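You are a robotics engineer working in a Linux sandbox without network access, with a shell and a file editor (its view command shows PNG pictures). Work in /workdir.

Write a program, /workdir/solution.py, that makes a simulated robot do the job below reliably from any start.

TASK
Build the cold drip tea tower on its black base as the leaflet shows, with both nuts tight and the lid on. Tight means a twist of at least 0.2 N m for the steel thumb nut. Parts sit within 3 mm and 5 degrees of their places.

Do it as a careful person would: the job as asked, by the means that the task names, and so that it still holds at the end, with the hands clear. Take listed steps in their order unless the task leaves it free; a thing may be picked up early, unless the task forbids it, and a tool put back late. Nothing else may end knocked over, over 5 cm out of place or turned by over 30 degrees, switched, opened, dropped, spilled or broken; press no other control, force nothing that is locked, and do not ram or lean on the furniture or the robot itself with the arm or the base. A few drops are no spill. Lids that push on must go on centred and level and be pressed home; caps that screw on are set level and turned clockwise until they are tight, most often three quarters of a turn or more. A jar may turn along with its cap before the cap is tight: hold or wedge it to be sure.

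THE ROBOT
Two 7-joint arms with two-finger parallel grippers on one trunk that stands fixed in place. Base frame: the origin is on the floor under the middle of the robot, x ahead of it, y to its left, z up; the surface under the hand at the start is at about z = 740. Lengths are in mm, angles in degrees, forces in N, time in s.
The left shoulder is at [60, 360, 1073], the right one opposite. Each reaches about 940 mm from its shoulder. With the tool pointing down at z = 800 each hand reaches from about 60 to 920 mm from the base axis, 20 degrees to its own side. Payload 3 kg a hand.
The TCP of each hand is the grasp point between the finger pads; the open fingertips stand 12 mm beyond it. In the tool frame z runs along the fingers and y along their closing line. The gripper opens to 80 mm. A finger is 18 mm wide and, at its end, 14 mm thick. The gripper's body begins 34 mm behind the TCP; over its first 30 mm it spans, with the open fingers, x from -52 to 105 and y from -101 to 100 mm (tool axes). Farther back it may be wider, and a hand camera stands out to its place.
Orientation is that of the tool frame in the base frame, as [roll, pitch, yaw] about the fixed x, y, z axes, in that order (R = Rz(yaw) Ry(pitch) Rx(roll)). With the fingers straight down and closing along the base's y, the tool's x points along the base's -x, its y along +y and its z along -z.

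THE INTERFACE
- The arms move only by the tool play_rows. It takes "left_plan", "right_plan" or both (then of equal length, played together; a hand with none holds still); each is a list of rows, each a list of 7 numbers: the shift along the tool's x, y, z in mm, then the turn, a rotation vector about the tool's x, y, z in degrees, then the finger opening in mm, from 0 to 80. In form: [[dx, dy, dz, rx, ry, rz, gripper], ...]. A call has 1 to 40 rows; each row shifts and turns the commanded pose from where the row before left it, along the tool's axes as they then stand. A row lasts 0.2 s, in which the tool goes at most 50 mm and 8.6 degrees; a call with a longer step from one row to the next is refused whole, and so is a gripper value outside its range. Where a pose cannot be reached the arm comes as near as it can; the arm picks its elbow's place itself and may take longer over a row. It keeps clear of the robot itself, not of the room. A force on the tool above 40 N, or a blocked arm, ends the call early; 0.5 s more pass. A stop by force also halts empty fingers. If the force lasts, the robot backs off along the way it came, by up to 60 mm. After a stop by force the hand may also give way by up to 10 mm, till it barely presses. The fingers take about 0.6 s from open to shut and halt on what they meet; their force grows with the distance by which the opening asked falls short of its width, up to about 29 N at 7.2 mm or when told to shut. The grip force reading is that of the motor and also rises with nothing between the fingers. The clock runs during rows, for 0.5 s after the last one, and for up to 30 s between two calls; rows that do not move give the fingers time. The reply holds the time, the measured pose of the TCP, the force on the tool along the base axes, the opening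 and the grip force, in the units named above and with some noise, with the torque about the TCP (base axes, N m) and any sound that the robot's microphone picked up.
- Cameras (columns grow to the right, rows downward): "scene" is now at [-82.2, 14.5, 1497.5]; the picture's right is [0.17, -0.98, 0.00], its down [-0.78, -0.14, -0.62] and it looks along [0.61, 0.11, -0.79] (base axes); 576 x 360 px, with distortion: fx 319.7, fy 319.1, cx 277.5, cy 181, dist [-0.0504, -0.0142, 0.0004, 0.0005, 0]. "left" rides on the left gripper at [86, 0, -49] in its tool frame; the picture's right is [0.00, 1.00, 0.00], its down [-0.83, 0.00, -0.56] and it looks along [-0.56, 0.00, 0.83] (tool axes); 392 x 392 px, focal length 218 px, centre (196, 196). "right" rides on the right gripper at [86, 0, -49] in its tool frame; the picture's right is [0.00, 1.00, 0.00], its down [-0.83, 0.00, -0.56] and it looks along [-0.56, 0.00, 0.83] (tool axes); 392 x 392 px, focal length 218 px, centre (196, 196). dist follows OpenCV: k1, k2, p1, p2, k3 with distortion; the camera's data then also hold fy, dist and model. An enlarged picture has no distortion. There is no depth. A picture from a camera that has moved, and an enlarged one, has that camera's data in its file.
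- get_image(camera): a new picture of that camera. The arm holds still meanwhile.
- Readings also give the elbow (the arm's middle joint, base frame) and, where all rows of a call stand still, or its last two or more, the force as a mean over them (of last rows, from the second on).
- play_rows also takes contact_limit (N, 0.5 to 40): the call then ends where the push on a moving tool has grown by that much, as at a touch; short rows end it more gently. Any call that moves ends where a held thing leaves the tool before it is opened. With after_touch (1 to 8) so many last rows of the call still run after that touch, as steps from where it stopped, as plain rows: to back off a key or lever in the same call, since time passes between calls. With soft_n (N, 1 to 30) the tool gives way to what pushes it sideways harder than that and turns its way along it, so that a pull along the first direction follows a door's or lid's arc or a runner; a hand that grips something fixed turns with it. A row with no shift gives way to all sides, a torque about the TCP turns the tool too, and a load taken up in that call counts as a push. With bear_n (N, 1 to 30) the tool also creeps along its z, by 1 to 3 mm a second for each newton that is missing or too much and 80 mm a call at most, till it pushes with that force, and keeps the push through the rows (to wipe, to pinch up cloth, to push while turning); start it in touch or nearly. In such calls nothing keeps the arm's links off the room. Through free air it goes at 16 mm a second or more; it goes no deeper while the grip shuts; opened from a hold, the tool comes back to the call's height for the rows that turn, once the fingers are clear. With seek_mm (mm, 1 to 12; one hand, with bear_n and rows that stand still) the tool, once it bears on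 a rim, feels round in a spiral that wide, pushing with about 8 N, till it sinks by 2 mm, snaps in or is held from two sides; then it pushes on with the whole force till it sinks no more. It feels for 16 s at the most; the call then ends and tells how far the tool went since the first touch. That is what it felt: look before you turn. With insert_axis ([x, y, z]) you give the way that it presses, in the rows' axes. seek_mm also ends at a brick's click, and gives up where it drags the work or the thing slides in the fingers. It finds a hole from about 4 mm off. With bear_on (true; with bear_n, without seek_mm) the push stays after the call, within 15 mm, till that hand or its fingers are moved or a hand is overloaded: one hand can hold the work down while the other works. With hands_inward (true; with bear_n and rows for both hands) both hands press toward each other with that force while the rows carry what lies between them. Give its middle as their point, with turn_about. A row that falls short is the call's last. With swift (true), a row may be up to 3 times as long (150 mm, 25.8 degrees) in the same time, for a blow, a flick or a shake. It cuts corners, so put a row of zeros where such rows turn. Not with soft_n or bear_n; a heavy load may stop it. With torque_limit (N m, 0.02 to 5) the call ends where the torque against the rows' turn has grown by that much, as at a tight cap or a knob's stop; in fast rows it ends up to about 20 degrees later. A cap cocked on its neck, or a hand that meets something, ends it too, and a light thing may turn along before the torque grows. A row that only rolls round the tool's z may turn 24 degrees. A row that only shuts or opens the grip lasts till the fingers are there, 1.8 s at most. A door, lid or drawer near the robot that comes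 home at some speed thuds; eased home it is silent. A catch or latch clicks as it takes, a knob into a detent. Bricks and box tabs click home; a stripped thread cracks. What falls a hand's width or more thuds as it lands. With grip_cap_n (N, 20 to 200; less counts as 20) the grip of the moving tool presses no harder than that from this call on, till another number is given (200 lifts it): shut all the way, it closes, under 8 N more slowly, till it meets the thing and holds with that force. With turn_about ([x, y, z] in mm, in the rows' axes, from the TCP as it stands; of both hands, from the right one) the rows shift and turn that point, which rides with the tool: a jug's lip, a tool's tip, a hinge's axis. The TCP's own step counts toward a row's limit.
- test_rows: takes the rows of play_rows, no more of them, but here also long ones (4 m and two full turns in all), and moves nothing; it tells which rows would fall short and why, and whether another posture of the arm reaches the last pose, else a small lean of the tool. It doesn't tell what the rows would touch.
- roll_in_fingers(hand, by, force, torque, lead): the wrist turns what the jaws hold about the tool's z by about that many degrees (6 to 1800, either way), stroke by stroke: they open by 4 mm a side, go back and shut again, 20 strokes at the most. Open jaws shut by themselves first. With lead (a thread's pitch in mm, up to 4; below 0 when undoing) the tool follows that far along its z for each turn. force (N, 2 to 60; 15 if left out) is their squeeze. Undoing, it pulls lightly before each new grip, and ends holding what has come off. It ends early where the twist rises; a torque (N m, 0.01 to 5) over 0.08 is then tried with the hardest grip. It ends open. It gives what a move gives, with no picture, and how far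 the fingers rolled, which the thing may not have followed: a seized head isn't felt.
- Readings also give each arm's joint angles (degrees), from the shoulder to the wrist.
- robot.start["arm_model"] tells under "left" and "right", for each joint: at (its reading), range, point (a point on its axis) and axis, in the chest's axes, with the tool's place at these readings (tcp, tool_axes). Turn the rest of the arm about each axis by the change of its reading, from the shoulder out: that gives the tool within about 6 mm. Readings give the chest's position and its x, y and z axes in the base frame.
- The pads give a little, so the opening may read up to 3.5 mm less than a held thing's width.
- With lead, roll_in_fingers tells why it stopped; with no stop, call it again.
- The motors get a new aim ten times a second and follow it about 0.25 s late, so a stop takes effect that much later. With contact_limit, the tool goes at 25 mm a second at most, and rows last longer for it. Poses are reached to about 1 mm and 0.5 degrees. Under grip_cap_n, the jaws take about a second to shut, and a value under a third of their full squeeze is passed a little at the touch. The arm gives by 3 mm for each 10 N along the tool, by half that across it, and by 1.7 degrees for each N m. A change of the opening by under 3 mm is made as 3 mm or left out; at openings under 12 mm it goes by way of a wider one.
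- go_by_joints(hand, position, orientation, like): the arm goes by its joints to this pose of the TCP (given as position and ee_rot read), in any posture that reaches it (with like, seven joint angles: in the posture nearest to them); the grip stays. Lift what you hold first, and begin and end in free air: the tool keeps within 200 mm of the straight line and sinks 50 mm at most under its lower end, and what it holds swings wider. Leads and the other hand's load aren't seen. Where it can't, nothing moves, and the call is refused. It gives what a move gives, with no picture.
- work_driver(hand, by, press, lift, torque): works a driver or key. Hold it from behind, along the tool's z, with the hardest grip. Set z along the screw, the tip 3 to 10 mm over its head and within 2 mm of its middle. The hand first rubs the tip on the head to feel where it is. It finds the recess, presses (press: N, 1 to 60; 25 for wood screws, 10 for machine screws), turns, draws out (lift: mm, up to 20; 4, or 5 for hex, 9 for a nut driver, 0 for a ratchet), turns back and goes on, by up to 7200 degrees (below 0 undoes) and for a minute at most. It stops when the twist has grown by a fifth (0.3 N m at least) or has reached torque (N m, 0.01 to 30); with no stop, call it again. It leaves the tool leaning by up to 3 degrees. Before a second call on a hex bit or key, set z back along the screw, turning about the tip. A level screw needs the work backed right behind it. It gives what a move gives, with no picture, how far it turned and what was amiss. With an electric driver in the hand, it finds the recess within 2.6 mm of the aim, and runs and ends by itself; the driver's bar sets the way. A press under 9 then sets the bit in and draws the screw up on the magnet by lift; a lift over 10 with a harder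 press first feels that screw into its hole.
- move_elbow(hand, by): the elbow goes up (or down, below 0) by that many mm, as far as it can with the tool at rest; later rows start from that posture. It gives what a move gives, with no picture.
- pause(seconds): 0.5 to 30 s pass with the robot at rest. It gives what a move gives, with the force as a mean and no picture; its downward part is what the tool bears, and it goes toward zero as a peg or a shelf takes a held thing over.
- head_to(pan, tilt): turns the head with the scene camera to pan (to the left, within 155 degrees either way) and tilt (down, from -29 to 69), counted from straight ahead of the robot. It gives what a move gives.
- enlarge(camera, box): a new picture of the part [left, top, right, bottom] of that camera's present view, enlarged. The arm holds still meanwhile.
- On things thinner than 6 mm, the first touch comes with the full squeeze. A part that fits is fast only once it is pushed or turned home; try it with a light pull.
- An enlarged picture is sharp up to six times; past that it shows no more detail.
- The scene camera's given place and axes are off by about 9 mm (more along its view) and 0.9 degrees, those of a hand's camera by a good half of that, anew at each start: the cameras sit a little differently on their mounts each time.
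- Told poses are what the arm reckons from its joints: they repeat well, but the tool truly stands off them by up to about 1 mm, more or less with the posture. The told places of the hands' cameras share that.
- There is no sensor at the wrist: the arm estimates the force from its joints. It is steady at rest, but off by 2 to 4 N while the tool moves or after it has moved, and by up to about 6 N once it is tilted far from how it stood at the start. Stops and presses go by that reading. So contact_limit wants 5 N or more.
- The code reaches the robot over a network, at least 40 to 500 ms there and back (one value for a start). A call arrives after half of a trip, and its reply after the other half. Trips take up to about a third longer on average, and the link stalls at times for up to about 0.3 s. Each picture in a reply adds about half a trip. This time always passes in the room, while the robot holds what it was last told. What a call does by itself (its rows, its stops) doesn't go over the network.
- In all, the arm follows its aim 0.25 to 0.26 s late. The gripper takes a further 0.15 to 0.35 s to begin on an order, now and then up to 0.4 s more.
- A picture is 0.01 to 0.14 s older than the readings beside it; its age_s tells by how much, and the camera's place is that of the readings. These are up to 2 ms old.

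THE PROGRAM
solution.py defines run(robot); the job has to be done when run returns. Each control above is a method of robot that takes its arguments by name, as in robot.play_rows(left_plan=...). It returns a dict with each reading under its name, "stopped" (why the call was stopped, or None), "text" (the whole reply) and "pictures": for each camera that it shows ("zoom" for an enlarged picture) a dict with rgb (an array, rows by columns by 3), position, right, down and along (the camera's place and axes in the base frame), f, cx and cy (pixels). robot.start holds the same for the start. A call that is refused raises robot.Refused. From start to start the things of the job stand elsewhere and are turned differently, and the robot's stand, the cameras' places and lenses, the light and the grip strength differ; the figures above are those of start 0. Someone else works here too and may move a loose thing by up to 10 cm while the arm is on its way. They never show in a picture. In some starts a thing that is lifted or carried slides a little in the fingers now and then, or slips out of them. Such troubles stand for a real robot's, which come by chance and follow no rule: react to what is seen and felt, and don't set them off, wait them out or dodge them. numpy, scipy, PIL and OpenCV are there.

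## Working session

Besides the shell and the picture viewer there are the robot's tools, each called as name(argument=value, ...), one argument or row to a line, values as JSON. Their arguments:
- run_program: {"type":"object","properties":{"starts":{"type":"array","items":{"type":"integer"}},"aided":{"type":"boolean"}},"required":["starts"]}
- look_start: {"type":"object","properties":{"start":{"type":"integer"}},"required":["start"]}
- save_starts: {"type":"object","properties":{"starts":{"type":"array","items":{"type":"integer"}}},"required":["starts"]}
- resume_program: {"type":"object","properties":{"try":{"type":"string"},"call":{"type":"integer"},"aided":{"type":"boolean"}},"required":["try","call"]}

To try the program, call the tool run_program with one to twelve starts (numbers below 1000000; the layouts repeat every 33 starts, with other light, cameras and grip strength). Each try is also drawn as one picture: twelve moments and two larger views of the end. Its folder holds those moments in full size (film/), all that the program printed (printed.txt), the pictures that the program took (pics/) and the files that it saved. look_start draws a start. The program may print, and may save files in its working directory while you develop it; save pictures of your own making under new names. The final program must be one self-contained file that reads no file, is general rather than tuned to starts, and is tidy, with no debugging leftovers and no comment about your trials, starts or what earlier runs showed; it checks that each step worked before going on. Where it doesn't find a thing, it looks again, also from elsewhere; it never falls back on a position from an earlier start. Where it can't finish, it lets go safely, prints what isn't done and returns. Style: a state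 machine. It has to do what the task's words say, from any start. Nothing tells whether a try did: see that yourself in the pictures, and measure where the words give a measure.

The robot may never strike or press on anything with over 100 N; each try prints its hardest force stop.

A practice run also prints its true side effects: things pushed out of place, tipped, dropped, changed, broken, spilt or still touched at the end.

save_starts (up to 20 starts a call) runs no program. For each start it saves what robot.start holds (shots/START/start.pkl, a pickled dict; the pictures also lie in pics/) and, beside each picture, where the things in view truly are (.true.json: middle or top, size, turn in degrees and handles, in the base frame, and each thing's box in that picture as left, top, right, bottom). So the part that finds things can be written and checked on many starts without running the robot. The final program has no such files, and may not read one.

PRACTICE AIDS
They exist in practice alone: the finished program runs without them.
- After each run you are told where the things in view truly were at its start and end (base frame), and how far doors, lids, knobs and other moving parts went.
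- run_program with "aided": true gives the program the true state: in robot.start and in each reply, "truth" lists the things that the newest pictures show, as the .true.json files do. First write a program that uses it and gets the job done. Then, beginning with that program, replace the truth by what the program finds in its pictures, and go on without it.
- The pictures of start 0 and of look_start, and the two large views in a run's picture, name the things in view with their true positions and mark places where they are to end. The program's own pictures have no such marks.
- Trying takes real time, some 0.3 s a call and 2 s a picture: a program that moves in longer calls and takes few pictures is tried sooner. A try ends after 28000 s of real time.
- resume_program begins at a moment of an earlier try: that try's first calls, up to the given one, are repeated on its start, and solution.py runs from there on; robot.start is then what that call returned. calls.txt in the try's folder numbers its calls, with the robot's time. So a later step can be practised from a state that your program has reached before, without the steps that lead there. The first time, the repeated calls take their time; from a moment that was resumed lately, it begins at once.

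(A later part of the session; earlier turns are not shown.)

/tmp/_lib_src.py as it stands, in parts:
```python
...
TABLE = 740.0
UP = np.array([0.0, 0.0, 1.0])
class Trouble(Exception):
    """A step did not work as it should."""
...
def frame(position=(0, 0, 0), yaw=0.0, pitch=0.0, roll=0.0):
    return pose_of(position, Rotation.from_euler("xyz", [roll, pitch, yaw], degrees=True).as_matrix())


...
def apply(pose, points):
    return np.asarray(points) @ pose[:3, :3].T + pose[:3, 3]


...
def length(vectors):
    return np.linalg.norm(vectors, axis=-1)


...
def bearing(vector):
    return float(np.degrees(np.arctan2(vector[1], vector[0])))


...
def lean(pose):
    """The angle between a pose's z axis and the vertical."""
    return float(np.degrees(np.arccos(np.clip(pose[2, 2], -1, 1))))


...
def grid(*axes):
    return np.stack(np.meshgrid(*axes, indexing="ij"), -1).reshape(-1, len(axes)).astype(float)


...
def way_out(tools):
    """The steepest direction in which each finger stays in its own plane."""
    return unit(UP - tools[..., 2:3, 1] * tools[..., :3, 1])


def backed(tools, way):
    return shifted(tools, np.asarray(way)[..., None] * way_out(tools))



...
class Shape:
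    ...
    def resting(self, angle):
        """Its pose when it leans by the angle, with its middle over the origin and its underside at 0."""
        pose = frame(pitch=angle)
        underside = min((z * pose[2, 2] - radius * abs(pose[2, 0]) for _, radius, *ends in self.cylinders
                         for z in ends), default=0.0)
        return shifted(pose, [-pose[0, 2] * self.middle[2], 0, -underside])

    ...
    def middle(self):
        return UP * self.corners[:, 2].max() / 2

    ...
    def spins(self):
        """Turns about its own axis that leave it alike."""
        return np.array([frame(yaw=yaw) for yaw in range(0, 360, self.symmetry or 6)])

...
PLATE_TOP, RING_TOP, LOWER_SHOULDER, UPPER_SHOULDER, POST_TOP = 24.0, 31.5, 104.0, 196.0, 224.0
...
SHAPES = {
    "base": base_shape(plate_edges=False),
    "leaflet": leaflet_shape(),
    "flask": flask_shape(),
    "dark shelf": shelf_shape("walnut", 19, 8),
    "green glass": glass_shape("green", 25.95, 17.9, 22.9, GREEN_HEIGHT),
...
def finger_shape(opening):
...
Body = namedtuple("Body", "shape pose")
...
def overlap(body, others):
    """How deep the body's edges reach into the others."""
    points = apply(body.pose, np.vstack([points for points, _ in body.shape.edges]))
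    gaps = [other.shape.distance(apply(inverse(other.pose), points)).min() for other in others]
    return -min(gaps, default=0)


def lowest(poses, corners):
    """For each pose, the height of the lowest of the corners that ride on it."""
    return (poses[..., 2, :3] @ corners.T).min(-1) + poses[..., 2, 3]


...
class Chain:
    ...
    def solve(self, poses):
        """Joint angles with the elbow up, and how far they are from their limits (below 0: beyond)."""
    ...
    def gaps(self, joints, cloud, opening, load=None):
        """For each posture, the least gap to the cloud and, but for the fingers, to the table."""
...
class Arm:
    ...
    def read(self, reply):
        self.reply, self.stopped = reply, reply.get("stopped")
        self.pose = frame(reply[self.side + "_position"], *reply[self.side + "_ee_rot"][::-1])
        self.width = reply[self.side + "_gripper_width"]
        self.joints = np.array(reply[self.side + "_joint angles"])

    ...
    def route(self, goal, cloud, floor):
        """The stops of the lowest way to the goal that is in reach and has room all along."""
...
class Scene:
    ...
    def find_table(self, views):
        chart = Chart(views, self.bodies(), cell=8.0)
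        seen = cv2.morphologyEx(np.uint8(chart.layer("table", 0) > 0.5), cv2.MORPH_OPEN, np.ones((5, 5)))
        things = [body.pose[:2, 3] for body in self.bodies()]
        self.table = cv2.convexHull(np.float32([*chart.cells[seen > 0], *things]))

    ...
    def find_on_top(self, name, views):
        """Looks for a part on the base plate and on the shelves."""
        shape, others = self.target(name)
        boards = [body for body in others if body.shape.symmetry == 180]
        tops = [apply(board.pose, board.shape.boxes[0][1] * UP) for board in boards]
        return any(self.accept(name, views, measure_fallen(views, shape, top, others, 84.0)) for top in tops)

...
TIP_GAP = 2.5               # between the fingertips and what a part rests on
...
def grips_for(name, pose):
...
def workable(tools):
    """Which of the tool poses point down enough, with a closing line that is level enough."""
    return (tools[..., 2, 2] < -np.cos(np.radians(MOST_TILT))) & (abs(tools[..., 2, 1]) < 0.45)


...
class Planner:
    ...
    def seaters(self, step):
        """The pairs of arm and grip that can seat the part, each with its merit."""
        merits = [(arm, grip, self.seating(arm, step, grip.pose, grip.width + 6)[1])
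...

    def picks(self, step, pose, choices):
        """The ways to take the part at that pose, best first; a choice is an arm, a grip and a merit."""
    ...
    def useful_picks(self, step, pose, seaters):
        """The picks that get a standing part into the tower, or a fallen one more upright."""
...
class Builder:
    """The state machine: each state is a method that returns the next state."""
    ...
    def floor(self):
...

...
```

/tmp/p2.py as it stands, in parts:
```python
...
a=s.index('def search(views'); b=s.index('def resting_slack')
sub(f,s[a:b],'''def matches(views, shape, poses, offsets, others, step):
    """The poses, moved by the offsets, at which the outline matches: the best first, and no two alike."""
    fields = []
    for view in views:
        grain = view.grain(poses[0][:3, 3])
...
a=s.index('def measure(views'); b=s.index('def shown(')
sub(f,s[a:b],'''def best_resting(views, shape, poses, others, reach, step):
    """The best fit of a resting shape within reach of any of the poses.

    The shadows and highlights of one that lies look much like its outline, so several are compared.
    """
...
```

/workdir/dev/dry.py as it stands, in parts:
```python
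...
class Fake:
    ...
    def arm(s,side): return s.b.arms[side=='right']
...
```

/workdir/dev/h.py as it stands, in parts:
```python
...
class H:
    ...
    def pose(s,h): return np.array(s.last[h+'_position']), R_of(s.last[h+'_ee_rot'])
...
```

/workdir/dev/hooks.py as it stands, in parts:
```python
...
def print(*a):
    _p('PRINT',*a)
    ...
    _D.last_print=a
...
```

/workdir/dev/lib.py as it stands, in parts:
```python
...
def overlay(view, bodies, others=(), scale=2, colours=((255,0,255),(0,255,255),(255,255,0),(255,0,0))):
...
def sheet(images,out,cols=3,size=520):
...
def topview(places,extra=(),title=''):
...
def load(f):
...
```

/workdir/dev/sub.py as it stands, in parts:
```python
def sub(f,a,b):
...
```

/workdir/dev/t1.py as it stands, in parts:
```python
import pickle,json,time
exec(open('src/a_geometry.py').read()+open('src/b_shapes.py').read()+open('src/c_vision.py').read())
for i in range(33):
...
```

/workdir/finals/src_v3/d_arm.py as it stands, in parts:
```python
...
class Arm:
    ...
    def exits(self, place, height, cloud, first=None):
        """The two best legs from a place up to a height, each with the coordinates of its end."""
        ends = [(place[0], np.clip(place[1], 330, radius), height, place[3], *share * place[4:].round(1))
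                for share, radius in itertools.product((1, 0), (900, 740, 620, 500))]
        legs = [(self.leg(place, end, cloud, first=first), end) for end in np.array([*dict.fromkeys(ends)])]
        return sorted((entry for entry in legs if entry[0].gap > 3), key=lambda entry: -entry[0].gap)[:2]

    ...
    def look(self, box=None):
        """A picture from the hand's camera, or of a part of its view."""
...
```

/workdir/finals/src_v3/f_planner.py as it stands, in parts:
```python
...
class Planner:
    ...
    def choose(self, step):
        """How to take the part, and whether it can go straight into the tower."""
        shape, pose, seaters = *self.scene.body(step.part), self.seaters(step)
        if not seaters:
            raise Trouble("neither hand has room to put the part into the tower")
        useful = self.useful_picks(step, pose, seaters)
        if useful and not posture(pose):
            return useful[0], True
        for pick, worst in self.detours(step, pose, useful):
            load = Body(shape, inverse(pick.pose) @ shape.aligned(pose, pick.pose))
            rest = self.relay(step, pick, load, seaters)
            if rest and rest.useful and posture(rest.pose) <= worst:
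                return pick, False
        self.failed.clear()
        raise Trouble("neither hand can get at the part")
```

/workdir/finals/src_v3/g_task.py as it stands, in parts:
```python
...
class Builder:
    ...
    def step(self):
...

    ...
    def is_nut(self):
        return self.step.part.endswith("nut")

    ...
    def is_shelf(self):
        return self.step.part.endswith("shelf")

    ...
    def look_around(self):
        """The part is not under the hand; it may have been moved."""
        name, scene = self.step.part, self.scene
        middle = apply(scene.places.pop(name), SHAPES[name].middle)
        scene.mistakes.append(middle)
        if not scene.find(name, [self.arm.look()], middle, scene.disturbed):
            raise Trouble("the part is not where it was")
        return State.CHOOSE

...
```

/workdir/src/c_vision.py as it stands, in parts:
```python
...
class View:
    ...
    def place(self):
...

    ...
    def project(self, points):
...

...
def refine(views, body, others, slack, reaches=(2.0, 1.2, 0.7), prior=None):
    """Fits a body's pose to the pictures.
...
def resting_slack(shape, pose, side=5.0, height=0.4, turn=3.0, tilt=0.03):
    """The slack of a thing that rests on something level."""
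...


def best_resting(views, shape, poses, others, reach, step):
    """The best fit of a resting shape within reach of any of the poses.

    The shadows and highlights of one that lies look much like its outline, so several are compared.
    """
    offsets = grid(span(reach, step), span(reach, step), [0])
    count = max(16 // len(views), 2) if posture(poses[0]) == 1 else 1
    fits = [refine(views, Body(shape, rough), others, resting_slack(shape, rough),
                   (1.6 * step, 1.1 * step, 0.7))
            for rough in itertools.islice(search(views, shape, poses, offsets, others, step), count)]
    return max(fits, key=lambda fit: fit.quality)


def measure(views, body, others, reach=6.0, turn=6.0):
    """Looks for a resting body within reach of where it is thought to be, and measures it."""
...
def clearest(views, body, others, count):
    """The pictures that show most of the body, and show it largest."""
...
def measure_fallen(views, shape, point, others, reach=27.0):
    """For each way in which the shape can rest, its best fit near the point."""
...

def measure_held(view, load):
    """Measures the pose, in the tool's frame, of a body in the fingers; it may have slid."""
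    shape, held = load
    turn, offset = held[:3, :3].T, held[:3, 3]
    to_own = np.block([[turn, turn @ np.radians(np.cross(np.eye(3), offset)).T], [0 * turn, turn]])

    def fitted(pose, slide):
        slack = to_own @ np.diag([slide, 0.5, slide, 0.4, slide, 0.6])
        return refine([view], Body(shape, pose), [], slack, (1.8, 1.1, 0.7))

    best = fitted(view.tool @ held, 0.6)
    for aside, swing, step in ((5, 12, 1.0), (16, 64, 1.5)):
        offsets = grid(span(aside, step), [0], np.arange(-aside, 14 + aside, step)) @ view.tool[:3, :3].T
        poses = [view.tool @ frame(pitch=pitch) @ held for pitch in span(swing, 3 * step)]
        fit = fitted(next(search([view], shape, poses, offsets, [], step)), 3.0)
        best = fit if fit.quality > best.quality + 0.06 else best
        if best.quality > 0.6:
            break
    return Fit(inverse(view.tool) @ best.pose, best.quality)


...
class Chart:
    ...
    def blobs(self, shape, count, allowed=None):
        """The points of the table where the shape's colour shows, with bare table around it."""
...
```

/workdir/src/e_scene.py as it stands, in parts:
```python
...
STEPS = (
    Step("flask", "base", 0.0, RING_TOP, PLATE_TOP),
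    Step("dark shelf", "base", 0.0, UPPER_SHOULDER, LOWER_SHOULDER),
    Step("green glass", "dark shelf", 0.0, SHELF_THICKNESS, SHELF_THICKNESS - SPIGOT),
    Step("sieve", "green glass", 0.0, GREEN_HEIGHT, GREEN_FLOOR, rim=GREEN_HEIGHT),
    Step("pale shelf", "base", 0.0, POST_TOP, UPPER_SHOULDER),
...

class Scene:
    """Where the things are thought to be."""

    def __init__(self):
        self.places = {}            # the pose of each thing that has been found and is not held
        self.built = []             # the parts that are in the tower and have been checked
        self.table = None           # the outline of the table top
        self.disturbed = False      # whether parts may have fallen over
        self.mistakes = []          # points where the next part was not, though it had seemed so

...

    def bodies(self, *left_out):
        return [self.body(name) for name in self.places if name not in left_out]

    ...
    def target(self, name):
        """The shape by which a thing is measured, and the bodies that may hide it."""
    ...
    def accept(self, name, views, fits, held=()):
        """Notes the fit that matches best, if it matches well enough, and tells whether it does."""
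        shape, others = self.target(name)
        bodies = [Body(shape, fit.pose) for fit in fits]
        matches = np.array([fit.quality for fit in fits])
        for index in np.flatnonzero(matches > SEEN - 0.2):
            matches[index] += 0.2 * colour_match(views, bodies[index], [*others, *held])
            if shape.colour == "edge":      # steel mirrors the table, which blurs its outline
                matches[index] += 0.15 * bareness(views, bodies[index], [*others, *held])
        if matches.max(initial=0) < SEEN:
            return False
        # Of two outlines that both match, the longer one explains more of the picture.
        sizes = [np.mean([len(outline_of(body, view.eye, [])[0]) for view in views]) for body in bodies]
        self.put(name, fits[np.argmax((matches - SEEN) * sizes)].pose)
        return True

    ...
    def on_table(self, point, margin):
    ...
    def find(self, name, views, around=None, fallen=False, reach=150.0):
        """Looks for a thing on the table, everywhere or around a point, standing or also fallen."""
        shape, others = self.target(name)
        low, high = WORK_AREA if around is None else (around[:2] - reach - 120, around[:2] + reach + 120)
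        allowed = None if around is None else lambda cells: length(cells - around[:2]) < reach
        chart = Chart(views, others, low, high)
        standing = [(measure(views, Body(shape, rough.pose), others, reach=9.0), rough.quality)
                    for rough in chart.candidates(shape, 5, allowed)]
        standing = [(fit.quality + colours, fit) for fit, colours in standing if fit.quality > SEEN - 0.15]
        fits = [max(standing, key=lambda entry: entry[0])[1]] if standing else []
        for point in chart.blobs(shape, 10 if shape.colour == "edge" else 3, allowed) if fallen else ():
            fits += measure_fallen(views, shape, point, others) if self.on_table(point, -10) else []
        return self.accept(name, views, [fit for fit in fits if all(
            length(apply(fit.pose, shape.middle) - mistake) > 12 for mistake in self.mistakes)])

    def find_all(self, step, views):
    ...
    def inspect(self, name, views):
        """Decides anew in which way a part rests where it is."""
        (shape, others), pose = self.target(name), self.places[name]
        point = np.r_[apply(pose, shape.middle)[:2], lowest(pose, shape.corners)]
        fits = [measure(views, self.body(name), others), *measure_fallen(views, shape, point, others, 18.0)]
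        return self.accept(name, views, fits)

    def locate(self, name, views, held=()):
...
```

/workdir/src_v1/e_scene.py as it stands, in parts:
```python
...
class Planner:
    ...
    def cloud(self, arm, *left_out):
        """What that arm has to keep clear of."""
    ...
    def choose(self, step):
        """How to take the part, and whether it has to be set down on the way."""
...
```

View /workdir/v/a.png

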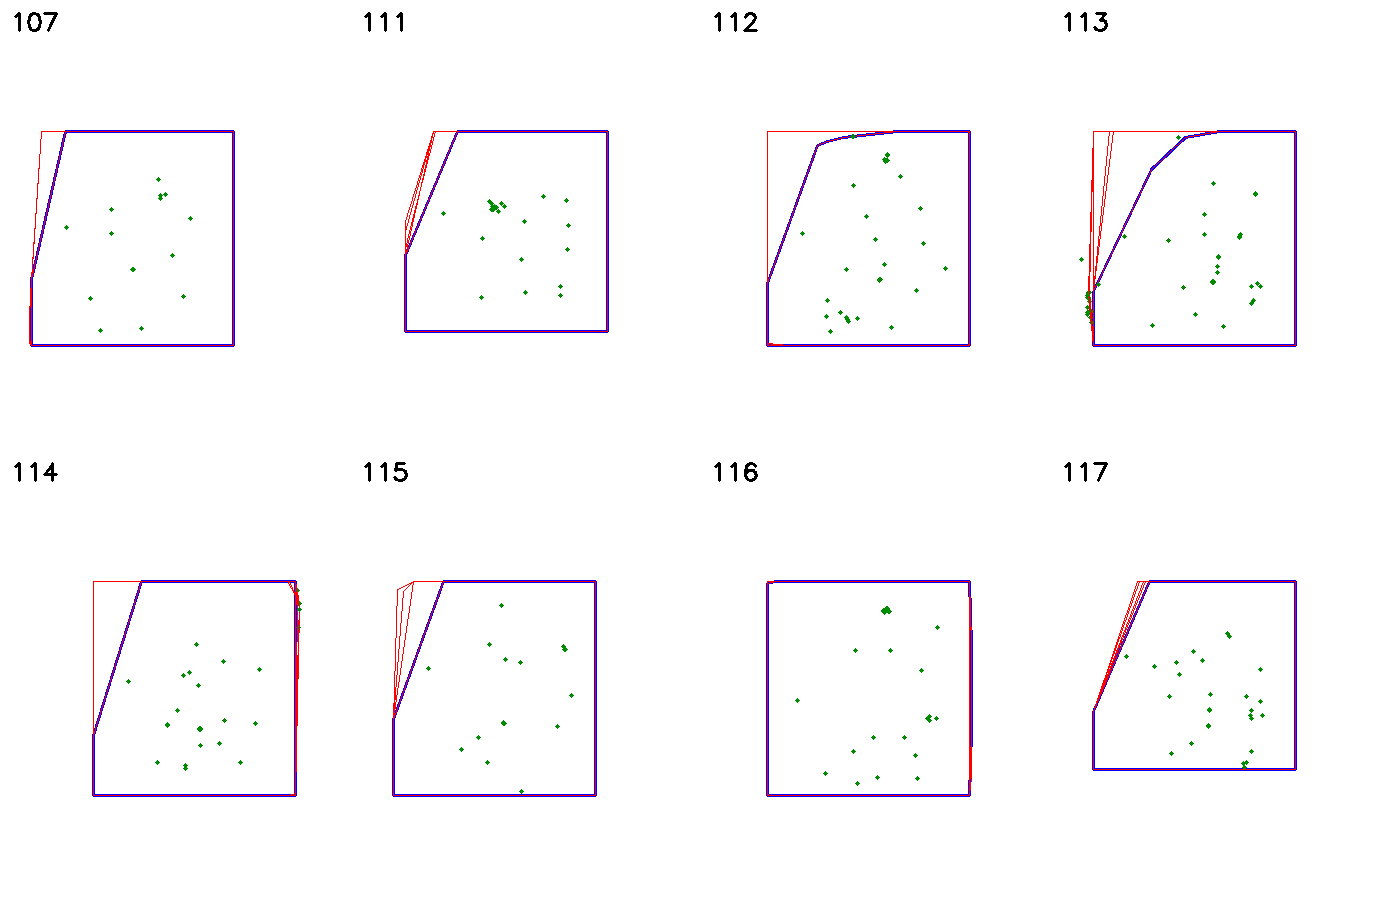

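```bash
cd /workdir && grep -v -E "go_by_joints|rows[0-9]|route|leaflet|confirm base|no fits|STATE" runs/035_start115/log.txt | awk '/INJECTED DROP sieve/{f=1} f' | grep -E "genexpr|choose|inspect|PRINT|find sieve True" | cut -c1-215 | awk 'NR<12 || /True|choose|PRINT/' | head -50; ls runs/035_start115/o*sieve* | tail -8; ls runs/035_start111/d*measure* | wc -l
```

```text
[ 318.5 c189] PRINT INJECTED DROP sieve tilt -4
[ 322.8 c192] PRINT carry, sieve: the part has left the fingers
[ 366.7 c235]   accept <genexpr> sieve False q [0.33 0.32 0.26] col 0.00 [ 803.06 -147.68  776.27] yaw 161.73 lean 106.00 moved  | truth-est [-403.35  245.36    9.67] yaw -154.0 tilt 106
[ 366.7 c235]   accept <genexpr> sieve False q [0.21 0.21] col 0.00 [583.57  77.26 857.5 ] yaw 0.00 lean 0.01 moved  | truth-est [-157.57   11.74 -108.3 ] yaw -154.0 tilt 106
[ 418.1 c256]   accept <genexpr> sieve False q [0.33 0.32 0.26] col 0.00 [ 803.06 -147.68  776.27] yaw 161.73 lean 106.00 moved  | truth-est [-403.35  245.36    9.67] yaw -154.0 tilt 106
[ 418.1 c256]   accept <genexpr> sieve False q [0.23 0.21] col 0.00 [557.94 108.82 880.16] yaw 88.02 lean 106.00 moved  | truth-est [-130.99    7.85  -94.23] yaw -154.0 tilt 106
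[ 469.0 c276]   accept <genexpr> sieve False q [0.32 0.3  0.3 ] col 0.00 [ 801.62 -160.94  774.83] yaw -166.78 lean 106.00 moved  | truth-est [-402.57  243.61   11.11] yaw -154.0 tilt 106
[ 469.0 c276]   accept <genexpr> sieve False q [0.22 0.22] col 0.00 [558.12 108.78 880.07] yaw 87.49 lean 106.00 moved  | truth-est [-130.91    7.88  -94.13] yaw -154.0 tilt 106
[ 525.5 c299]   accept <genexpr> sieve False q [0.32 0.3  0.3 ] col 0.00 [ 801.62 -160.94  774.83] yaw -166.78 lean 106.00 moved  | truth-est [-402.57  243.61   11.11] yaw -154.0 tilt 106
[ 525.5 c299]   accept <genexpr> sieve False q [0.21] col 0.00 [516.98  63.51 879.41] yaw 102.75 lean 106.00 moved  | truth-est [-97.09  52.5  -93.47] yaw -154.0 tilt 106
[ 525.5 c299] PRINT survey, sieve: the sieve is not seen
[ 761.5 c406] PRINT survey, sieve: the sieve is not seen
[ 999.3 c513] PRINT survey, sieve: the sieve is not seen
[1227.7 c620] PRINT survey, sieve: the sieve is not seen
[1406.1 c704]   accept <genexpr> sieve True q [0.38 0.32 0.3 ] col 0.00 [ 803.9  -160.38  775.34] yaw -153.74 lean 106.00 moved  | truth-est [-402.73  237.13   10.6 ] yaw -154.0 tilt 106
[1406.1 c704]   choose sieve right RELAY w 14 tilt 15 gap 4 ease 30 [ 846.14 -139.54  769.93] part lean 106
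[1452.2 c715] PRINT look_around, sieve: the part is not where it was
[1600.0 c797]   accept <genexpr> sieve True q [0.37 0.32 0.31] col 0.00 [ 803.95 -159.77  775.81] yaw -153.80 lean 106.00 moved  | truth-est [-402.79  236.55   10.13] yaw -154.0 tilt 106
[1600.0 c797]   choose sieve right RELAY w 14 tilt 15 gap 4 ease 15 [ 846.22 -138.97  770.4 ] part lean 106
[1645.4 c808] PRINT look_around, sieve: the part is not where it was
[1864.0 c913] PRINT survey, sieve: the sieve is not seen
[1989.8 c976]   accept find sieve True q [0.43 0.39 0.3  0.29] col 0.00 [978.01  93.58 762.33] yaw 120.71 lean 106.00 moved  | truth-est [-566.15   19.22   23.61] yaw -154.0 tilt 106
[1989.8 c976] PRINT choose, sieve: neither hand can get at the part
[2116.3 c1038]   accept find sieve True q [0.42 0.39 0.31 0.3 ] col 0.00 [977.45  93.52 762.35] yaw 120.44 lean 106.00 moved  | truth-est [-565.47   19.35   23.59] yaw -154.0 tilt 106
[2116.3 c1038] PRINT choose, sieve: neither hand can get at the part
[2145.0 c1041] PRINT Not done; these are not in the tower: sieve, pale shelf, first nut, second nut, blue glass, lid.
runs/035_start115/o210_<genexpr>_sieve.jpg
runs/035_start115/o211_<genexpr>_sieve.jpg
runs/035_start115/o214_find_sieve.jpg
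runs/035_start115/o217_find_sieve.jpg
runs/035_start115/o218_find_in_tower_sieve.jpg
runs/035_start115/o219_<genexpr>_sieve.jpg
runs/035_start115/o220_<genexpr>_sieve.jpg
runs/035_start115/o223_find_sieve.jpg
58
```

```bash
cd /workdir && python3 - <<'E'
exec(open('dev/lib.py').read())
from PIL import Image
ims=[np.array(Image.open(f)) for f in sorted(glob.glob('runs/035_start111/o*inspect_sieve*'))[:8]]
ims+=[np.array(Image.open(f)) for f in sorted(glob.glob('runs/035_start115/o*genexpr*'))[:1]]
d=load(sorted(glob.glob('runs/035_start115/d*survey*'))[5])
p=frame((426,89,760))
for v in clearest(d['views'],Body(SHAPES['sieve'],p),[Body(SHAPES[n],q) for n,q in d['places'].items() if n!='sieve'],3):
    u=v.project(np.array([426,89,778.])).astype(int); ims.append(v.rgb[max(0,u[1]-70):u[1]+70,max(0,u[0]-70):u[0]+70])
sheet(ims,'v/a.png',4,340)
E
```

```text
(no output)
```

View /workdir/v/a.png

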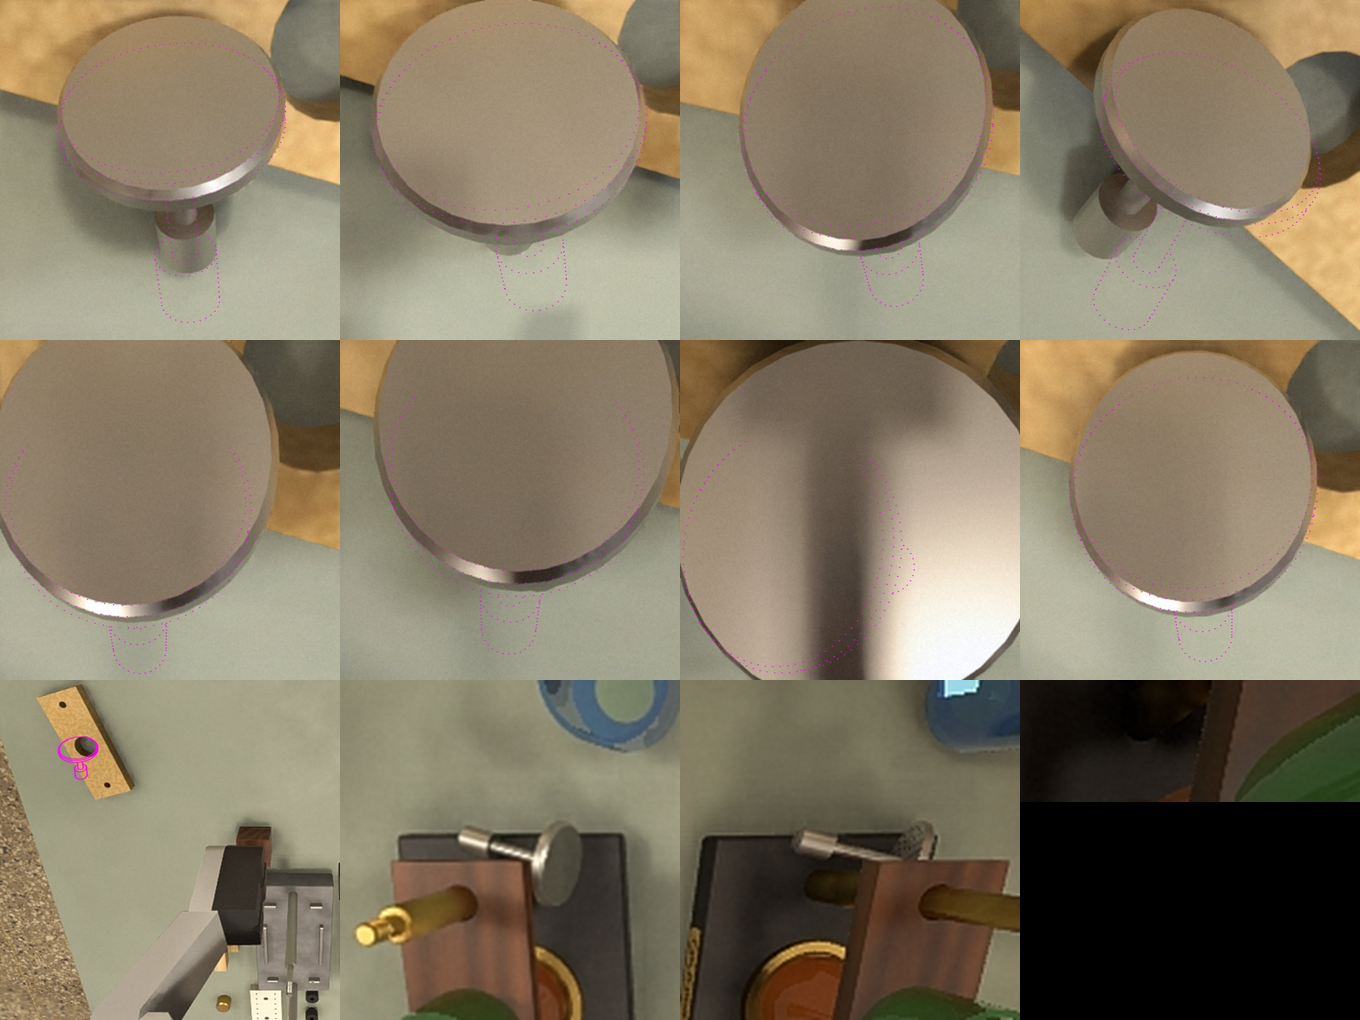

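```bash
cd /workdir && cat > /tmp/p1.py <<'E'
exec(open('/workdir/dev/sub.py').read())
sub('src/c_vision.py','''def best_resting(views, shape, poses, others, reach, step):
''','''def best_resting(views, shape, poses, others, reach, step, **slack):
''')
sub('src/c_vision.py','''    fits = [refine(views, Body(shape, rough), others, resting_slack(shape, rough),
''','''    fits = [refine(views, Body(shape, rough), others, resting_slack(shape, rough, **slack),
''')
sub('src/c_vision.py','''def measure_held(view, load):
''','''def measure_propped(views, shape, point, others):
    """The fit, if there is one, of a round shape that has one end on the table and one on another body."""
    poses = [frame((*point[:2], TABLE), yaw) @ shape.resting(angle)
             for angle in range(20, 165, 8) for yaw in range(0, 360, 8)]
    fit = best_resting(views, shape, poses, others, 18.0, 2.0, height=0.7, tilt=3.0)
    return [fit] if abs(overlap(Body(shape, fit.pose), others)) < 4 else []


def measure_held(view, load):
''')
sub('src/e_scene.py','''        shape, others = self.target(name)
        bodies = [Body(shape, fit.pose) for fit in fits]
''','''        shape, others = self.target(name)
        twins = [self.middle(other) for other in self.places if other != name and kind(other) == kind(name)]
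        fits = away_from(twins, shape, fits)
        bodies = [Body(shape, fit.pose) for fit in fits]
''')
sub('src/e_scene.py','''class Scene:
''','''def kind(name):
    return name.split()[-1]


def away_from(points, shape, fits):
    """The fits that do not have the shape's middle at one of the points."""
    return [fit for fit in fits if all(length(apply(fit.pose, shape.middle) - point) > 12 for point in points)]


class Scene:
''')
sub('src/e_scene.py','''    def bodies(self, *left_out):
''','''    def middle(self, name):
        return apply(self.places[name], SHAPES[name].middle)

    def bodies(self, *left_out):
''')
sub('src/e_scene.py','''        for point in chart.blobs(shape, 10 if shape.colour == "edge" else 3, allowed) if fallen else ():
            fits += measure_fallen(views, shape, point, others) if self.on_table(point, -10) else []
        return self.accept(name, views, [fit for fit in fits if all(
            length(apply(fit.pose, shape.middle) - mistake) > 12 for mistake in self.mistakes)])
''','''        if fallen:
            for point in chart.blobs(shape, 10 if shape.colour == "edge" else 3, allowed):
                fits += measure_fallen(views, shape, point, others) if self.on_table(point, -10) else []
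            fits = [fit for fit in fits if self.on_table(apply(fit.pose, shape.middle), 0)]
        return self.accept(name, views, away_from(self.mistakes, shape, fits))
''')
sub('src/e_scene.py','''        shape, others = self.target(name)
        boards = [body for body in others if body.shape.symmetry == 180]
        tops = [apply(board.pose, board.shape.boxes[0][1] * UP) for board in boards]
        return any(self.accept(name, views, measure_fallen(views, shape, top, others, 84.0)) for top in tops)
''','''        (shape, others), fits = self.target(name), []
        for board in (body for body in others if body.shape.symmetry == 180):
            x, y, top = board.shape.boxes[0][1]
            for spot in grid((-0.7 * x, 0, 0.7 * x), (-y / 2, y / 2) if y > 36 else [0], [top]):
                fits += measure_fallen(views, shape, apply(board.pose, spot), others, 36.0)
        return self.accept(name, views, away_from(self.mistakes, shape, fits))
''')
sub('src/e_scene.py','''        (shape, others), pose = self.target(name), self.places[name]
        point = np.r_[apply(pose, shape.middle)[:2], lowest(pose, shape.corners)]
        fits = [measure(views, self.body(name), others), *measure_fallen(views, shape, point, others, 18.0)]
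        return self.accept(name, views, fits)
''','''        (shape, others), body = self.target(name), self.body(name)
        point = np.r_[self.middle(name)[:2], lowest(body.pose, shape.corners)]
        fits = [measure(views, body, others), *measure_fallen(views, shape, point, others, 18.0)]
        if len(shape.leans) > 1 and point[2] < TABLE + PLATE_TOP + 5 and overlap(body, others) > -10:
            fits += measure_propped(views, shape, point, others)
        return self.accept(name, views, fits)
''')
sub('src/g_task.py','''        return self.step.part.endswith("nut")''','''        return kind(self.step.part) == "nut"''')
sub('src/g_task.py','''        return self.step.part.endswith("shelf")''','''        return kind(self.step.part) == "shelf"''')
sub('src/g_task.py','''        middle = apply(scene.places.pop(name), SHAPES[name].middle)
        scene.mistakes.append(middle)
        if not scene.find(name, [self.arm.look()], middle, scene.disturbed):
''','''        scene.mistakes.append(scene.middle(name))
        del scene.places[name]
        if not scene.find(name, [self.arm.look()], scene.mistakes[-1], scene.disturbed):
''')
sub('src/f_planner.py','''        self.failed.clear()
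        raise Trouble("neither hand can get at the part")
''','''        if not self.failed:         # what was found there may be some other thing
            self.scene.mistakes.append(self.scene.middle(step.part))
        self.failed.clear()
        raise Trouble("neither hand can get at the part")
''')
sub('src/d_arm.py','''        ends = [(place[0], np.clip(place[1], 330, radius), height, place[3], *share * place[4:].round(1))
                for share, radius in itertools.product((1, 0), (900, 740, 620, 500))]
''','''        twists = place[3], np.clip(place[3], self.chain.middle_twist - 145, self.chain.middle_twist + 145)
        ends = [(place[0], np.clip(place[1], 330, radius), height, twist, *share * place[4:].round(1))
                for twist, share, radius in itertools.product(twists, (1, 0), (900, 740, 620, 500))]
''')
E
python3 /tmp/p1.py && awk 'length>110{print FILENAME": "FNR}' src/*.py; cat > dev/t56.py <<'E'
"111: propped sieve close-ups"
exec(open('/workdir/dev/lib.py').read())
ims=[]
for f in sorted(glob.glob('/workdir/runs/035_start111/d*measure*')):
    d=load(f)
    if d['name']!='sieve' or d['prior'] is None or d['prior'][0,3]<700 or lean(d['prior'])<10: continue
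    sc=Scene(); sc.places,sc.built=dict(d['before']),d['built']; t=time.time()
    q=[]; acc=sc.accept
    def a(name,views,fits,held=()): q.extend((round(f.quality,2),round(lean(f.pose))) for f in fits); return acc(name,views,fits,held)
    sc.accept=a
    ok=sc.inspect('sieve',d['views']); p=sc.places['sieve']
    T=[x for x in d['truth'] if 'sieve' in x['name']]
    print(f[-16:],ok,q,sc.middle('sieve').round(),f'L{lean(p):.0f} b{bearing(p[:3,2]):.0f}',T and (T[0]['centre'],T[0]['tilt']),f'{time.time()-t:.1f}s',flush=True)
    ims.append(overlay(d['views'][0],[sc.body('sieve')]))
sheet(ims[:20],'/workdir/v/a.png',5,280)
E
export OMP_NUM_THREADS=1; python3 dev/t56.py; python3 - <<'E'
import pickle
s=pickle.load(open('/workdir/shots/0/start.pkl','rb')); print(s['arm_model']['left']['range'], s['arm_model']['right']['range'])
E
```

```text
src/e_scene.py: 34
d062_measure.pkl True [(np.float64(0.38), 106), (np.float64(0.32), 0), (np.float64(0.29), 106), (np.float64(0.36), 106), (np.float64(0.86), 121)] [776. 103. 760.] L121 b-53 ([776.0, 103.0, 760.0], 121) 7.6s
d063_measure.pkl True [(np.float64(0.42), 106), (np.float64(0.27), 0), (np.float64(0.39), 106), (np.float64(0.41), 106), (np.float64(0.8), 122)] [777. 103. 758.] L122 b-53 ([776.0, 103.0, 760.0], 121) 7.5s
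d064_measure.pkl True [(np.float64(0.56), 106), (np.float64(0.38), 0), (np.float64(0.48), 106), (np.float64(0.58), 106), (np.float64(0.9), 121)] [776. 104. 761.] L121 b-53 ([776.0, 103.0, 760.0], 121) 7.4s
d070_measure.pkl True [(np.float64(0.4), 106), (np.float64(0.18), 0), (np.float64(0.27), 106), (np.float64(0.43), 106), (np.float64(0.82), 120)] [778. 108. 762.] L120 b-58 ([778.0, 108.0, 760.0], 121) 7.6s
d072_measure.pkl False [(np.float64(0.36), 106), (np.float64(0.24), 0), (np.float64(0.35), 106), (np.float64(0.34), 106)] [781. 105. 767.] L106 b-57 ([778.0, 108.0, 760.0], 121) 7.6s
d074_measure.pkl True [(np.float64(0.34), 106), (np.float64(0.39), 106), (np.float64(0.89), 121)] [778. 108. 761.] L121 b-60 ([778.0, 108.0, 760.0], 121) 7.5s
d076_measure.pkl True [(np.float64(0.4), 106), (np.float64(0.26), 106), (np.float64(0.39), 106), (np.float64(0.83), 121)] [778. 106. 759.] L121 b-61 ([778.0, 108.0, 760.0], 121) 7.7s
d078_measure.pkl True [(np.float64(0.18), 106), (np.float64(0.3), 0), (np.float64(0.37), 106), (np.float64(0.44), 106), (np.float64(0.9), 123)] [779. 108. 761.] L123 b-58 ([778.0, 108.0, 760.0], 121) 7.7s
d091_measure.pkl True [(np.float64(0.45), 106), (np.float64(0.31), 0), (np.float64(0.26), 106), (np.float64(0.46), 106), (np.float64(0.91), 122)] [779. 107. 760.] L122 b-58 ([778.0, 108.0, 760.0], 121) 8.0s
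d093_measure.pkl True [(np.float64(0.89), 106), (np.float64(0.42), 0), (np.float64(0.34), 106), (np.float64(0.8), 106), (np.float64(0.74), 126)] [780. 105. 766.] L106 b-60 ([778.0, 108.0, 760.0], 121) 7.6s
d094_measure.pkl True [(np.float64(0.65), 106), (np.float64(0.35), 0), (np.float64(0.42), 106), (np.float64(0.64), 106)] [781. 103. 765.] L106 b-56 ([777.0, 107.0, 760.0], 121) 6.9s
d106_measure.pkl True [(np.float64(0.42), 106), (np.float64(0.29), 0), (np.float64(0.39), 106), (np.float64(0.37), 106), (np.float64(0.86), 121)] [776. 108. 760.] L121 b-55 ([776.0, 108.0, 760.0], 121) 8.0s
d108_measure.pkl True [(np.float64(0.46), 106), (np.float64(0.36), 0), (np.float64(0.33), 106), (np.float64(0.4), 106), (np.float64(0.84), 121)] [776. 108. 760.] L121 b-55 ([776.0, 108.0, 760.0], 121) 8.2s
d110_measure.pkl True [(np.float64(0.28), 106), (np.float64(0.3), 0), (np.float64(0.34), 106), (np.float64(0.9), 121)] [776. 108. 760.] L121 b-55 ([776.0, 108.0, 760.0], 121) 7.6s
d112_measure.pkl False [(np.float64(0.39), 106), (np.float64(0.48), 106)] [801. 127. 755.] L106 b-6 ([776.0, 108.0, 760.0], 121) 7.3s
d114_measure.pkl False [(np.float64(0.32), 106), (np.float64(0.36), 0)] [812. 136. 755.] L106 b6 ([776.0, 108.0, 760.0], 121) 7.3s
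d116_measure.pkl True [(np.float64(0.24), 106), (np.float64(0.45), 106)] [786.  99. 755.] L106 b-52 ([776.0, 108.0, 760.0], 121) 7.6s
d117_measure.pkl True [(np.float64(0.43), 106), (np.float64(0.32), 0), (np.float64(0.37), 106), (np.float64(0.46), 106)] [782.  99. 755.] L106 b-56 ([776.0, 108.0, 760.0], 121) 8.0s
d118_measure.pkl True [(np.float64(0.38), 106), (np.float64(0.39), 0), (np.float64(0.48), 106), (np.float64(0.41), 106), (np.float64(0.86), 121)] [777. 107. 761.] L121 b-55 ([776.0, 108.0, 760.0], 121) 7.6s
[[-164.0, 164.0], [-99.0, 99.0], [-164.0, 164.0], [6.0, 174.0], [-164.0, 164.0], [-33.0, 179.0], [-209.0, 119.0]] [[-164.0, 164.0], [-99.0, 99.0], [-164.0, 164.0], [6.0, 174.0], [-164.0, 164.0], [-33.0, 179.0], [-209.0, 119.0]]
```

```bash
cd /workdir && cat > dev/t57.py <<'E'
"survey dumps of run 035 (and others): find_all for the present part"
exec(open('/workdir/dev/lib.py').read())
import re
for run,name,idx in eval(sys.argv[1]):
    fs=sorted(glob.glob(f'/workdir/runs/{run}/d*survey*'))
    for i in idx:
        d=load(fs[i]); sc=Scene(); sc.places,sc.built=dict(d['places']),d['built']; sc.places.pop(name,None); sc.disturbed=True
        sc.find_table(d['views']); t=time.time(); q=[]; acc=sc.accept
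        def a(n,views,fits,held=()): q.append(sorted((round(f.quality,2) for f in fits),reverse=True)[:2]); return acc(n,views,fits,held)
        sc.accept=a
        r1=sc.find(name,d['views'],fallen=True); t1=time.time(); p1=r1 and sc.middle(name).round(); sc.places.pop(name,None)
        r2=sc.find_on_top(name,d['views']); p2=r2 and (sc.middle(name).round(),round(lean(sc.places[name])))
        print(run,name,i,len(d['views']),'table',p1,'top',p2,q,f'{t1-t:.0f}s {time.time()-t1:.0f}s',flush=True)
E
export OMP_NUM_THREADS=1; ls runs/035_start11[2345]/d*survey* | cut -d/ -f2 | uniq -c; timeout 560 python3 dev/t57.py "[('035_start115','sieve',(1,2,4)),('035_start113','second nut',(-3,))]"
```

```text
     12 035_start112
     15 035_start113
     14 035_start114
     31 035_start115
035_start115 sieve 1 16 table False top (array([426.,  90., 778.]), 106) [[np.float64(0.33), np.float64(0.32)], [np.float64(0.55), np.float64(0.55)]] 26s 36s
035_start115 sieve 2 24 table False top (array([427.,  90., 778.]), 106) [[np.float64(0.37), np.float64(0.32)], [np.float64(0.58), np.float64(0.55)]] 19s 46s
035_start115 sieve 4 40 table False top (array([427.,  90., 778.]), 106) [[np.float64(0.28), np.float64(0.28)], [np.float64(0.59), np.float64(0.44)]] 24s 51s
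035_start113 second nut -3 16 table False top (array([425.,  87., 777.]), 90) [[np.float64(0.38), np.float64(0.37)], [np.float64(0.49), np.float64(0.49)]] 47s 60s
```

```bash
cd /workdir && python3 - <<'E'
exec(open('/workdir/dev/sub.py').read())
sub('src/e_scene.py','''    return [fit for fit in fits if all(length(apply(fit.pose, shape.middle) - point) > 12 for point in points)]
''','''    return [fit for fit in fits if all(length(apply(fit.pose, shape.middle) - at) > 12 for at in points)]
''')
E
sed -n 1,60p dev/dry.py; cat > dev/t58.py <<'E'
exec(open('/workdir/dev/lib.py').read())
class R:
    class Refused(Exception): pass
def builder(n,f):
    r=R(); r.start=pickle.load(open(f'/workdir/shots/{n%33}/start.pkl','rb')); b=Builder(r); d=pickle.load(open(f,'rb'))
    b.scene.places,b.scene.built,b.scene.table,b.scene.disturbed=d['places'],d['built'],d['table'],True
    b.steps=[s for s in STEPS if s.part in [t[0] for t in d['steps']]]
    for a,e in zip(b.arms,d['arms']): a.aim=a.pose=e['aim']; a.opening=a.width=e['opening']
    return b
def lying(mid,l,b): return frame(mid,b,l)@frame(-SHAPES['sieve'].middle)
def show(b):
    t=time.time()
    try:
        pick,direct=b.planner.choose(b.step); j,e=pick.arm.chain.solve(pick.pose[None])
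        print(pick.arm.side,pick.grip.width,pick.grip.rough,'tilt',round(180-lean(pick.pose)),pick.pose[:3,3],pick.arm.chain.gaps(j,b.planner.cloud(pick.arm,'sieve'),pick.grip.opening),f'{time.time()-t:.0f}s')
    except Trouble as e: print(e)
if __name__=='__main__':
    f=sorted(glob.glob('/workdir/runs/035_start111/s*choose*'))[-1]; b=builder(111,f)
    a=b.arms[0]; a.joints=np.array([16,55,9,66,-14,56,-208.]); a.width=69
    print('route',len(a.route(a.home,b.planner.cloud(a),b.floor())))
    b.scene.places['sieve']=lying((776,108,760),121,-55); show(b)
    f=sorted(glob.glob('/workdir/runs/035_start115/s*choose*'))[-1]; b=builder(115,f)
    d=load(sorted(glob.glob('/workdir/runs/035_start115/d*survey*'))[1]); b.scene.places.pop('sieve'); print(b.scene.find_on_top('sieve',d['views'])); show(b)
E
export OMP_NUM_THREADS=1; python3 dev/t58.py
```

```text
"""dry.py all | fallen N [part] : kinematic dry run, vision replaced by the truth"""
exec(open('/workdir/dev/lib.py').read())
import io,contextlib
class Refused(Exception): pass
class Fake:
    Refused=Refused
    def __init__(s,start):
        s.start=start; s.r={k:v for k,v in start.items() if k not in('pictures',)}; s.calls=0; s.notes=[]; s.swings=0
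        s.pose={a:frame(start[a+'_position'],*start[a+'_ee_rot'][::-1]) for a in('left','right')}
    def reply(s,side,joints,stopped=None):
        p=s.pose[side]; s.calls+=1
        s.r[side+'_position']=p[:3,3].copy(); s.r[side+'_ee_rot']=Rotation.from_matrix(p[:3,:3]).as_euler('xyz',degrees=True)
        s.r[side+'_joint angles']=joints; s.r['stopped']=stopped
        return dict(s.r)
    def arm(s,side): return s.b.arms[side=='right']
    def play_rows(s,left_plan=None,right_plan=None,**k):
        side='left' if left_plan else 'right'; rows=left_plan or right_plan; arm=s.arm(side); ps=[]
        for r in rows:
            if length(np.array(r[:3]))>50 or length(np.array(r[3:6]))>8.6: raise Refused(str(r))
            s.pose[side]=s.pose[side]@motion(np.array(r[:6])); ps.append(s.pose[side])
        j,e=arm.chain.solve(np.array(ps))
        if e.min()<-3: s.notes.append(f'{s.state}:{s.b.steps[0].part} ease {e.min():.0f}')
        w=rows[-1][6]; pk=s.b.pick
        if pk and pk.arm is arm and (arm.load or s.state=='grasp') : w=max(w,pk.grip.width-1.5)
        s.r[side+'_gripper_width']=w
        if s.b.steps and 'base' in s.b.scene.places:
            st=s.b.step; g=arm.chain.gaps(j[::3],s.b.planner.cloud_at_seat(arm,st) if st.rim and st.support in s.b.scene.places else s.b.planner.cloud(arm,st.part),w).min()
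            if g<1.5: s.notes.append(f'{s.state}:{st.part} gap {g:.1f}')
        return s.reply(side,j[-1])
    def go_by_joints(s,hand,position,orientation,like):
        s.pose[hand]=frame(position,*orientation[::-1]); s.swings+=1; return s.reply(hand,np.array(like))
    def roll_in_fingers(s,hand,**k):
        s.r[hand+'_gripper_width']=37; return s.reply(hand,s.r[hand+'_joint angles'],'torque asked for')
Arm.look=lambda *a,**k:None
for n in('locate','confirm','adjust','find_in_tower'): setattr(Scene,n,lambda *a,**k:True)
Scene.find_in_tower=lambda s,st,v:st.part in s.places
Scene.review=lambda *a:[]; Scene.inspect=lambda *a:True; Builder.sight_part=lambda *a:True; Builder.load_in=lambda b,v:b.arm.held
Builder.measure_load=lambda b,v:b.arm.held
def _cal(b):
    for arm in b.arms:
        vs=b.planner.views_of_base(arm)
        if len(vs)<5: b.robot.notes.append(f'{arm.side} {len(vs)} views')
        for p in vs: b.travel(arm,p)
    return State.SURVEY
def _survey(b):
    if len(b.scene.places)>1: return State.FINISH
    for x,y,z,yaw,tilt in VIEWPOINTS:
        for arm in b.arms[::-1]: b.travel(arm,tool_pose((x,y*arm.outwards,z),-yaw*arm.outwards,tilt))
        b.scene.places=dict(b.T)
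    return State.CHOOSE
def _base(b): b.scene.places['base']=b.T['base']; return State.CALIBRATE
Builder.calibrate=_cal; Builder.survey=_survey; Builder.find_base=_base
for st in State:
    if st is not State.DONE:
        def w(name):
            f=getattr(Builder,name)
            def g(b):
                b.robot.state=name; r=f(b)
                if name=='approach': b.robot.picks.append(f"{b.step.part.replace(' glass','').replace(' shelf','')[:6]}:{b.arm.side[0]}{'' if b.direct else '*'}{b.pick.grip.width:.0f}/{180-lean(b.pick.pose):.0f}/L{lean(b.scene.places[b.step.part]):.0f}")
                return r
route 5
neither hand can get at the part
True
neither hand can get at the part
```

```bash
cd /workdir && cat > dev/t59.py <<'E'
__name__='x'
exec(open('/workdir/dev/t58.py').read())
def why(b):
    pl,step=b.planner,b.step; shape,pose=b.scene.body('sieve'); seaters=pl.seaters(step)
    print('pose',b.scene.middle('sieve'),lean(pose),bearing(pose[:3,2]),'lowest',lowest(pose,shape.corners),'seaters',len(seaters))
    print('useful',[(p.arm.side,round(180-lean(p.pose)),round(p.merit)) for p in pl.useful_picks(step,pose,seaters)][:8])
    for g in (grips_for,rough_grips):
        P=pl.picks(step,pose,itertools.product(b.arms,g('sieve',pose),[0.])); print(g.__name__,[(p.arm.side,round(180-lean(p.pose)),round(p.grip.width),round(p.merit)) for p in P][:8])
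    cloud=pl.cloud(b.arms[0],'sieve')
    for g in grips_for('sieve',pose)[:14]:
        tools=pose@shape.spins@g.pose; deep=np.maximum(0,lowest(pose,shape.corners)+TIP_GAP-lowest(tools,finger_shape(40).corners)); w=workable(tools)
        tools=backed(tools,deep/way_out(tools)[:,2].clip(0.1))[w]
        if len(tools):
            j,e=b.arms[0].chain.solve(tools); print('  ',len(tools),'deep',deep[w].min().round(1),'ease',e.max().round(),'gap',b.arms[0].chain.gaps(j,cloud,40).max().round(1),b.arms[0].chain.gaps(j,cloud,26).max().round(1))
f=sorted(glob.glob('/workdir/runs/035_start111/s*choose*'))[-1]; b=builder(111,f)
b.scene.places['sieve']=lying((776,108,760),121,-55); why(b)
im1=topview(b.scene.places)
f=sorted(glob.glob('/workdir/runs/035_start115/s*choose*'))[-1]; b=builder(115,f)
d=load(sorted(glob.glob('/workdir/runs/035_start115/d*survey*'))[1]); b.scene.places.pop('sieve'); print(b.scene.find_on_top('sieve',d['views'])); why(b)
pickle.dump(b.scene.places['sieve'],open('/tmp/s115.pkl','wb'))
sheet([im1,topview(b.scene.places)],'/workdir/v/a.png',2,700)
E
export OMP_NUM_THREADS=1; python3 dev/t59.py
```

```text
pose [776. 108. 760.] 121.0 -55.0 lowest 740.4012593600199 seaters 2
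useful []
grips_for []
rough_grips [('left', 40, 54, 32), ('left', 42, 58, 31), ('left', 15, 61, 28), ('left', 15, 61, 28), ('left', 18, 58, 28), ('left', 18, 58, 28), ('left', 10, 46, 27), ('left', 17, 62, 26)]
   11 deep 5.3 ease 1.0 gap 3.4 3.4
   11 deep 5.3 ease 42.0 gap 3.4 3.4
   11 deep 7.2 ease 8.0 gap 3.9 3.9
   11 deep 7.2 ease 36.0 gap 3.9 3.9
   11 deep 7.2 ease -10.0 gap 4.2 4.2
   11 deep 7.2 ease 43.0 gap 4.2 4.2
   11 deep 8.2 ease 2.0 gap -4.4 -4.4
   11 deep 8.2 ease 2.0 gap -4.3 -4.3
   11 deep 8.2 ease 40.0 gap 12.4 12.4
   11 deep 8.2 ease 42.0 gap 12.4 12.4
   11 deep 8.3 ease -44.0 gap -39.7 -39.7
   11 deep 8.3 ease -44.0 gap -39.1 -39.1
   11 deep 8.3 ease 42.0 gap 13.6 13.8
   11 deep 8.3 ease 42.0 gap 2.3 2.3
True
pose [426.48  89.95 778.34] 105.99846259656842 -103.56544089087836 lowest 764.4503438232439 seaters 2
useful []
grips_for []
rough_grips []
   9 deep 6.2 ease 11.0 gap -13.6 -13.6
   9 deep 6.2 ease 47.0 gap -13.6 -13.6
   9 deep 8.1 ease -2.0 gap -13.8 -13.8
   9 deep 8.1 ease 53.0 gap -13.8 -13.8
   9 deep 8.1 ease 37.0 gap -26.3 -26.3
   9 deep 8.1 ease 44.0 gap -26.3 -26.3
   9 deep 9.1 ease -10.0 gap -3.2 -3.2
   9 deep 9.1 ease 60.0 gap -2.9 -3.0
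   9 deep 9.1 ease 42.0 gap -19.9 -19.9
   9 deep 9.1 ease 42.0 gap -19.9 -19.9
   9 deep 9.2 ease -13.0 gap -3.3 -3.3
   9 deep 9.2 ease 62.0 gap -3.3 -3.3
   9 deep 9.2 ease 41.0 gap -19.2 -19.2
   9 deep 9.2 ease 41.0 gap -19.2 -19.2
```

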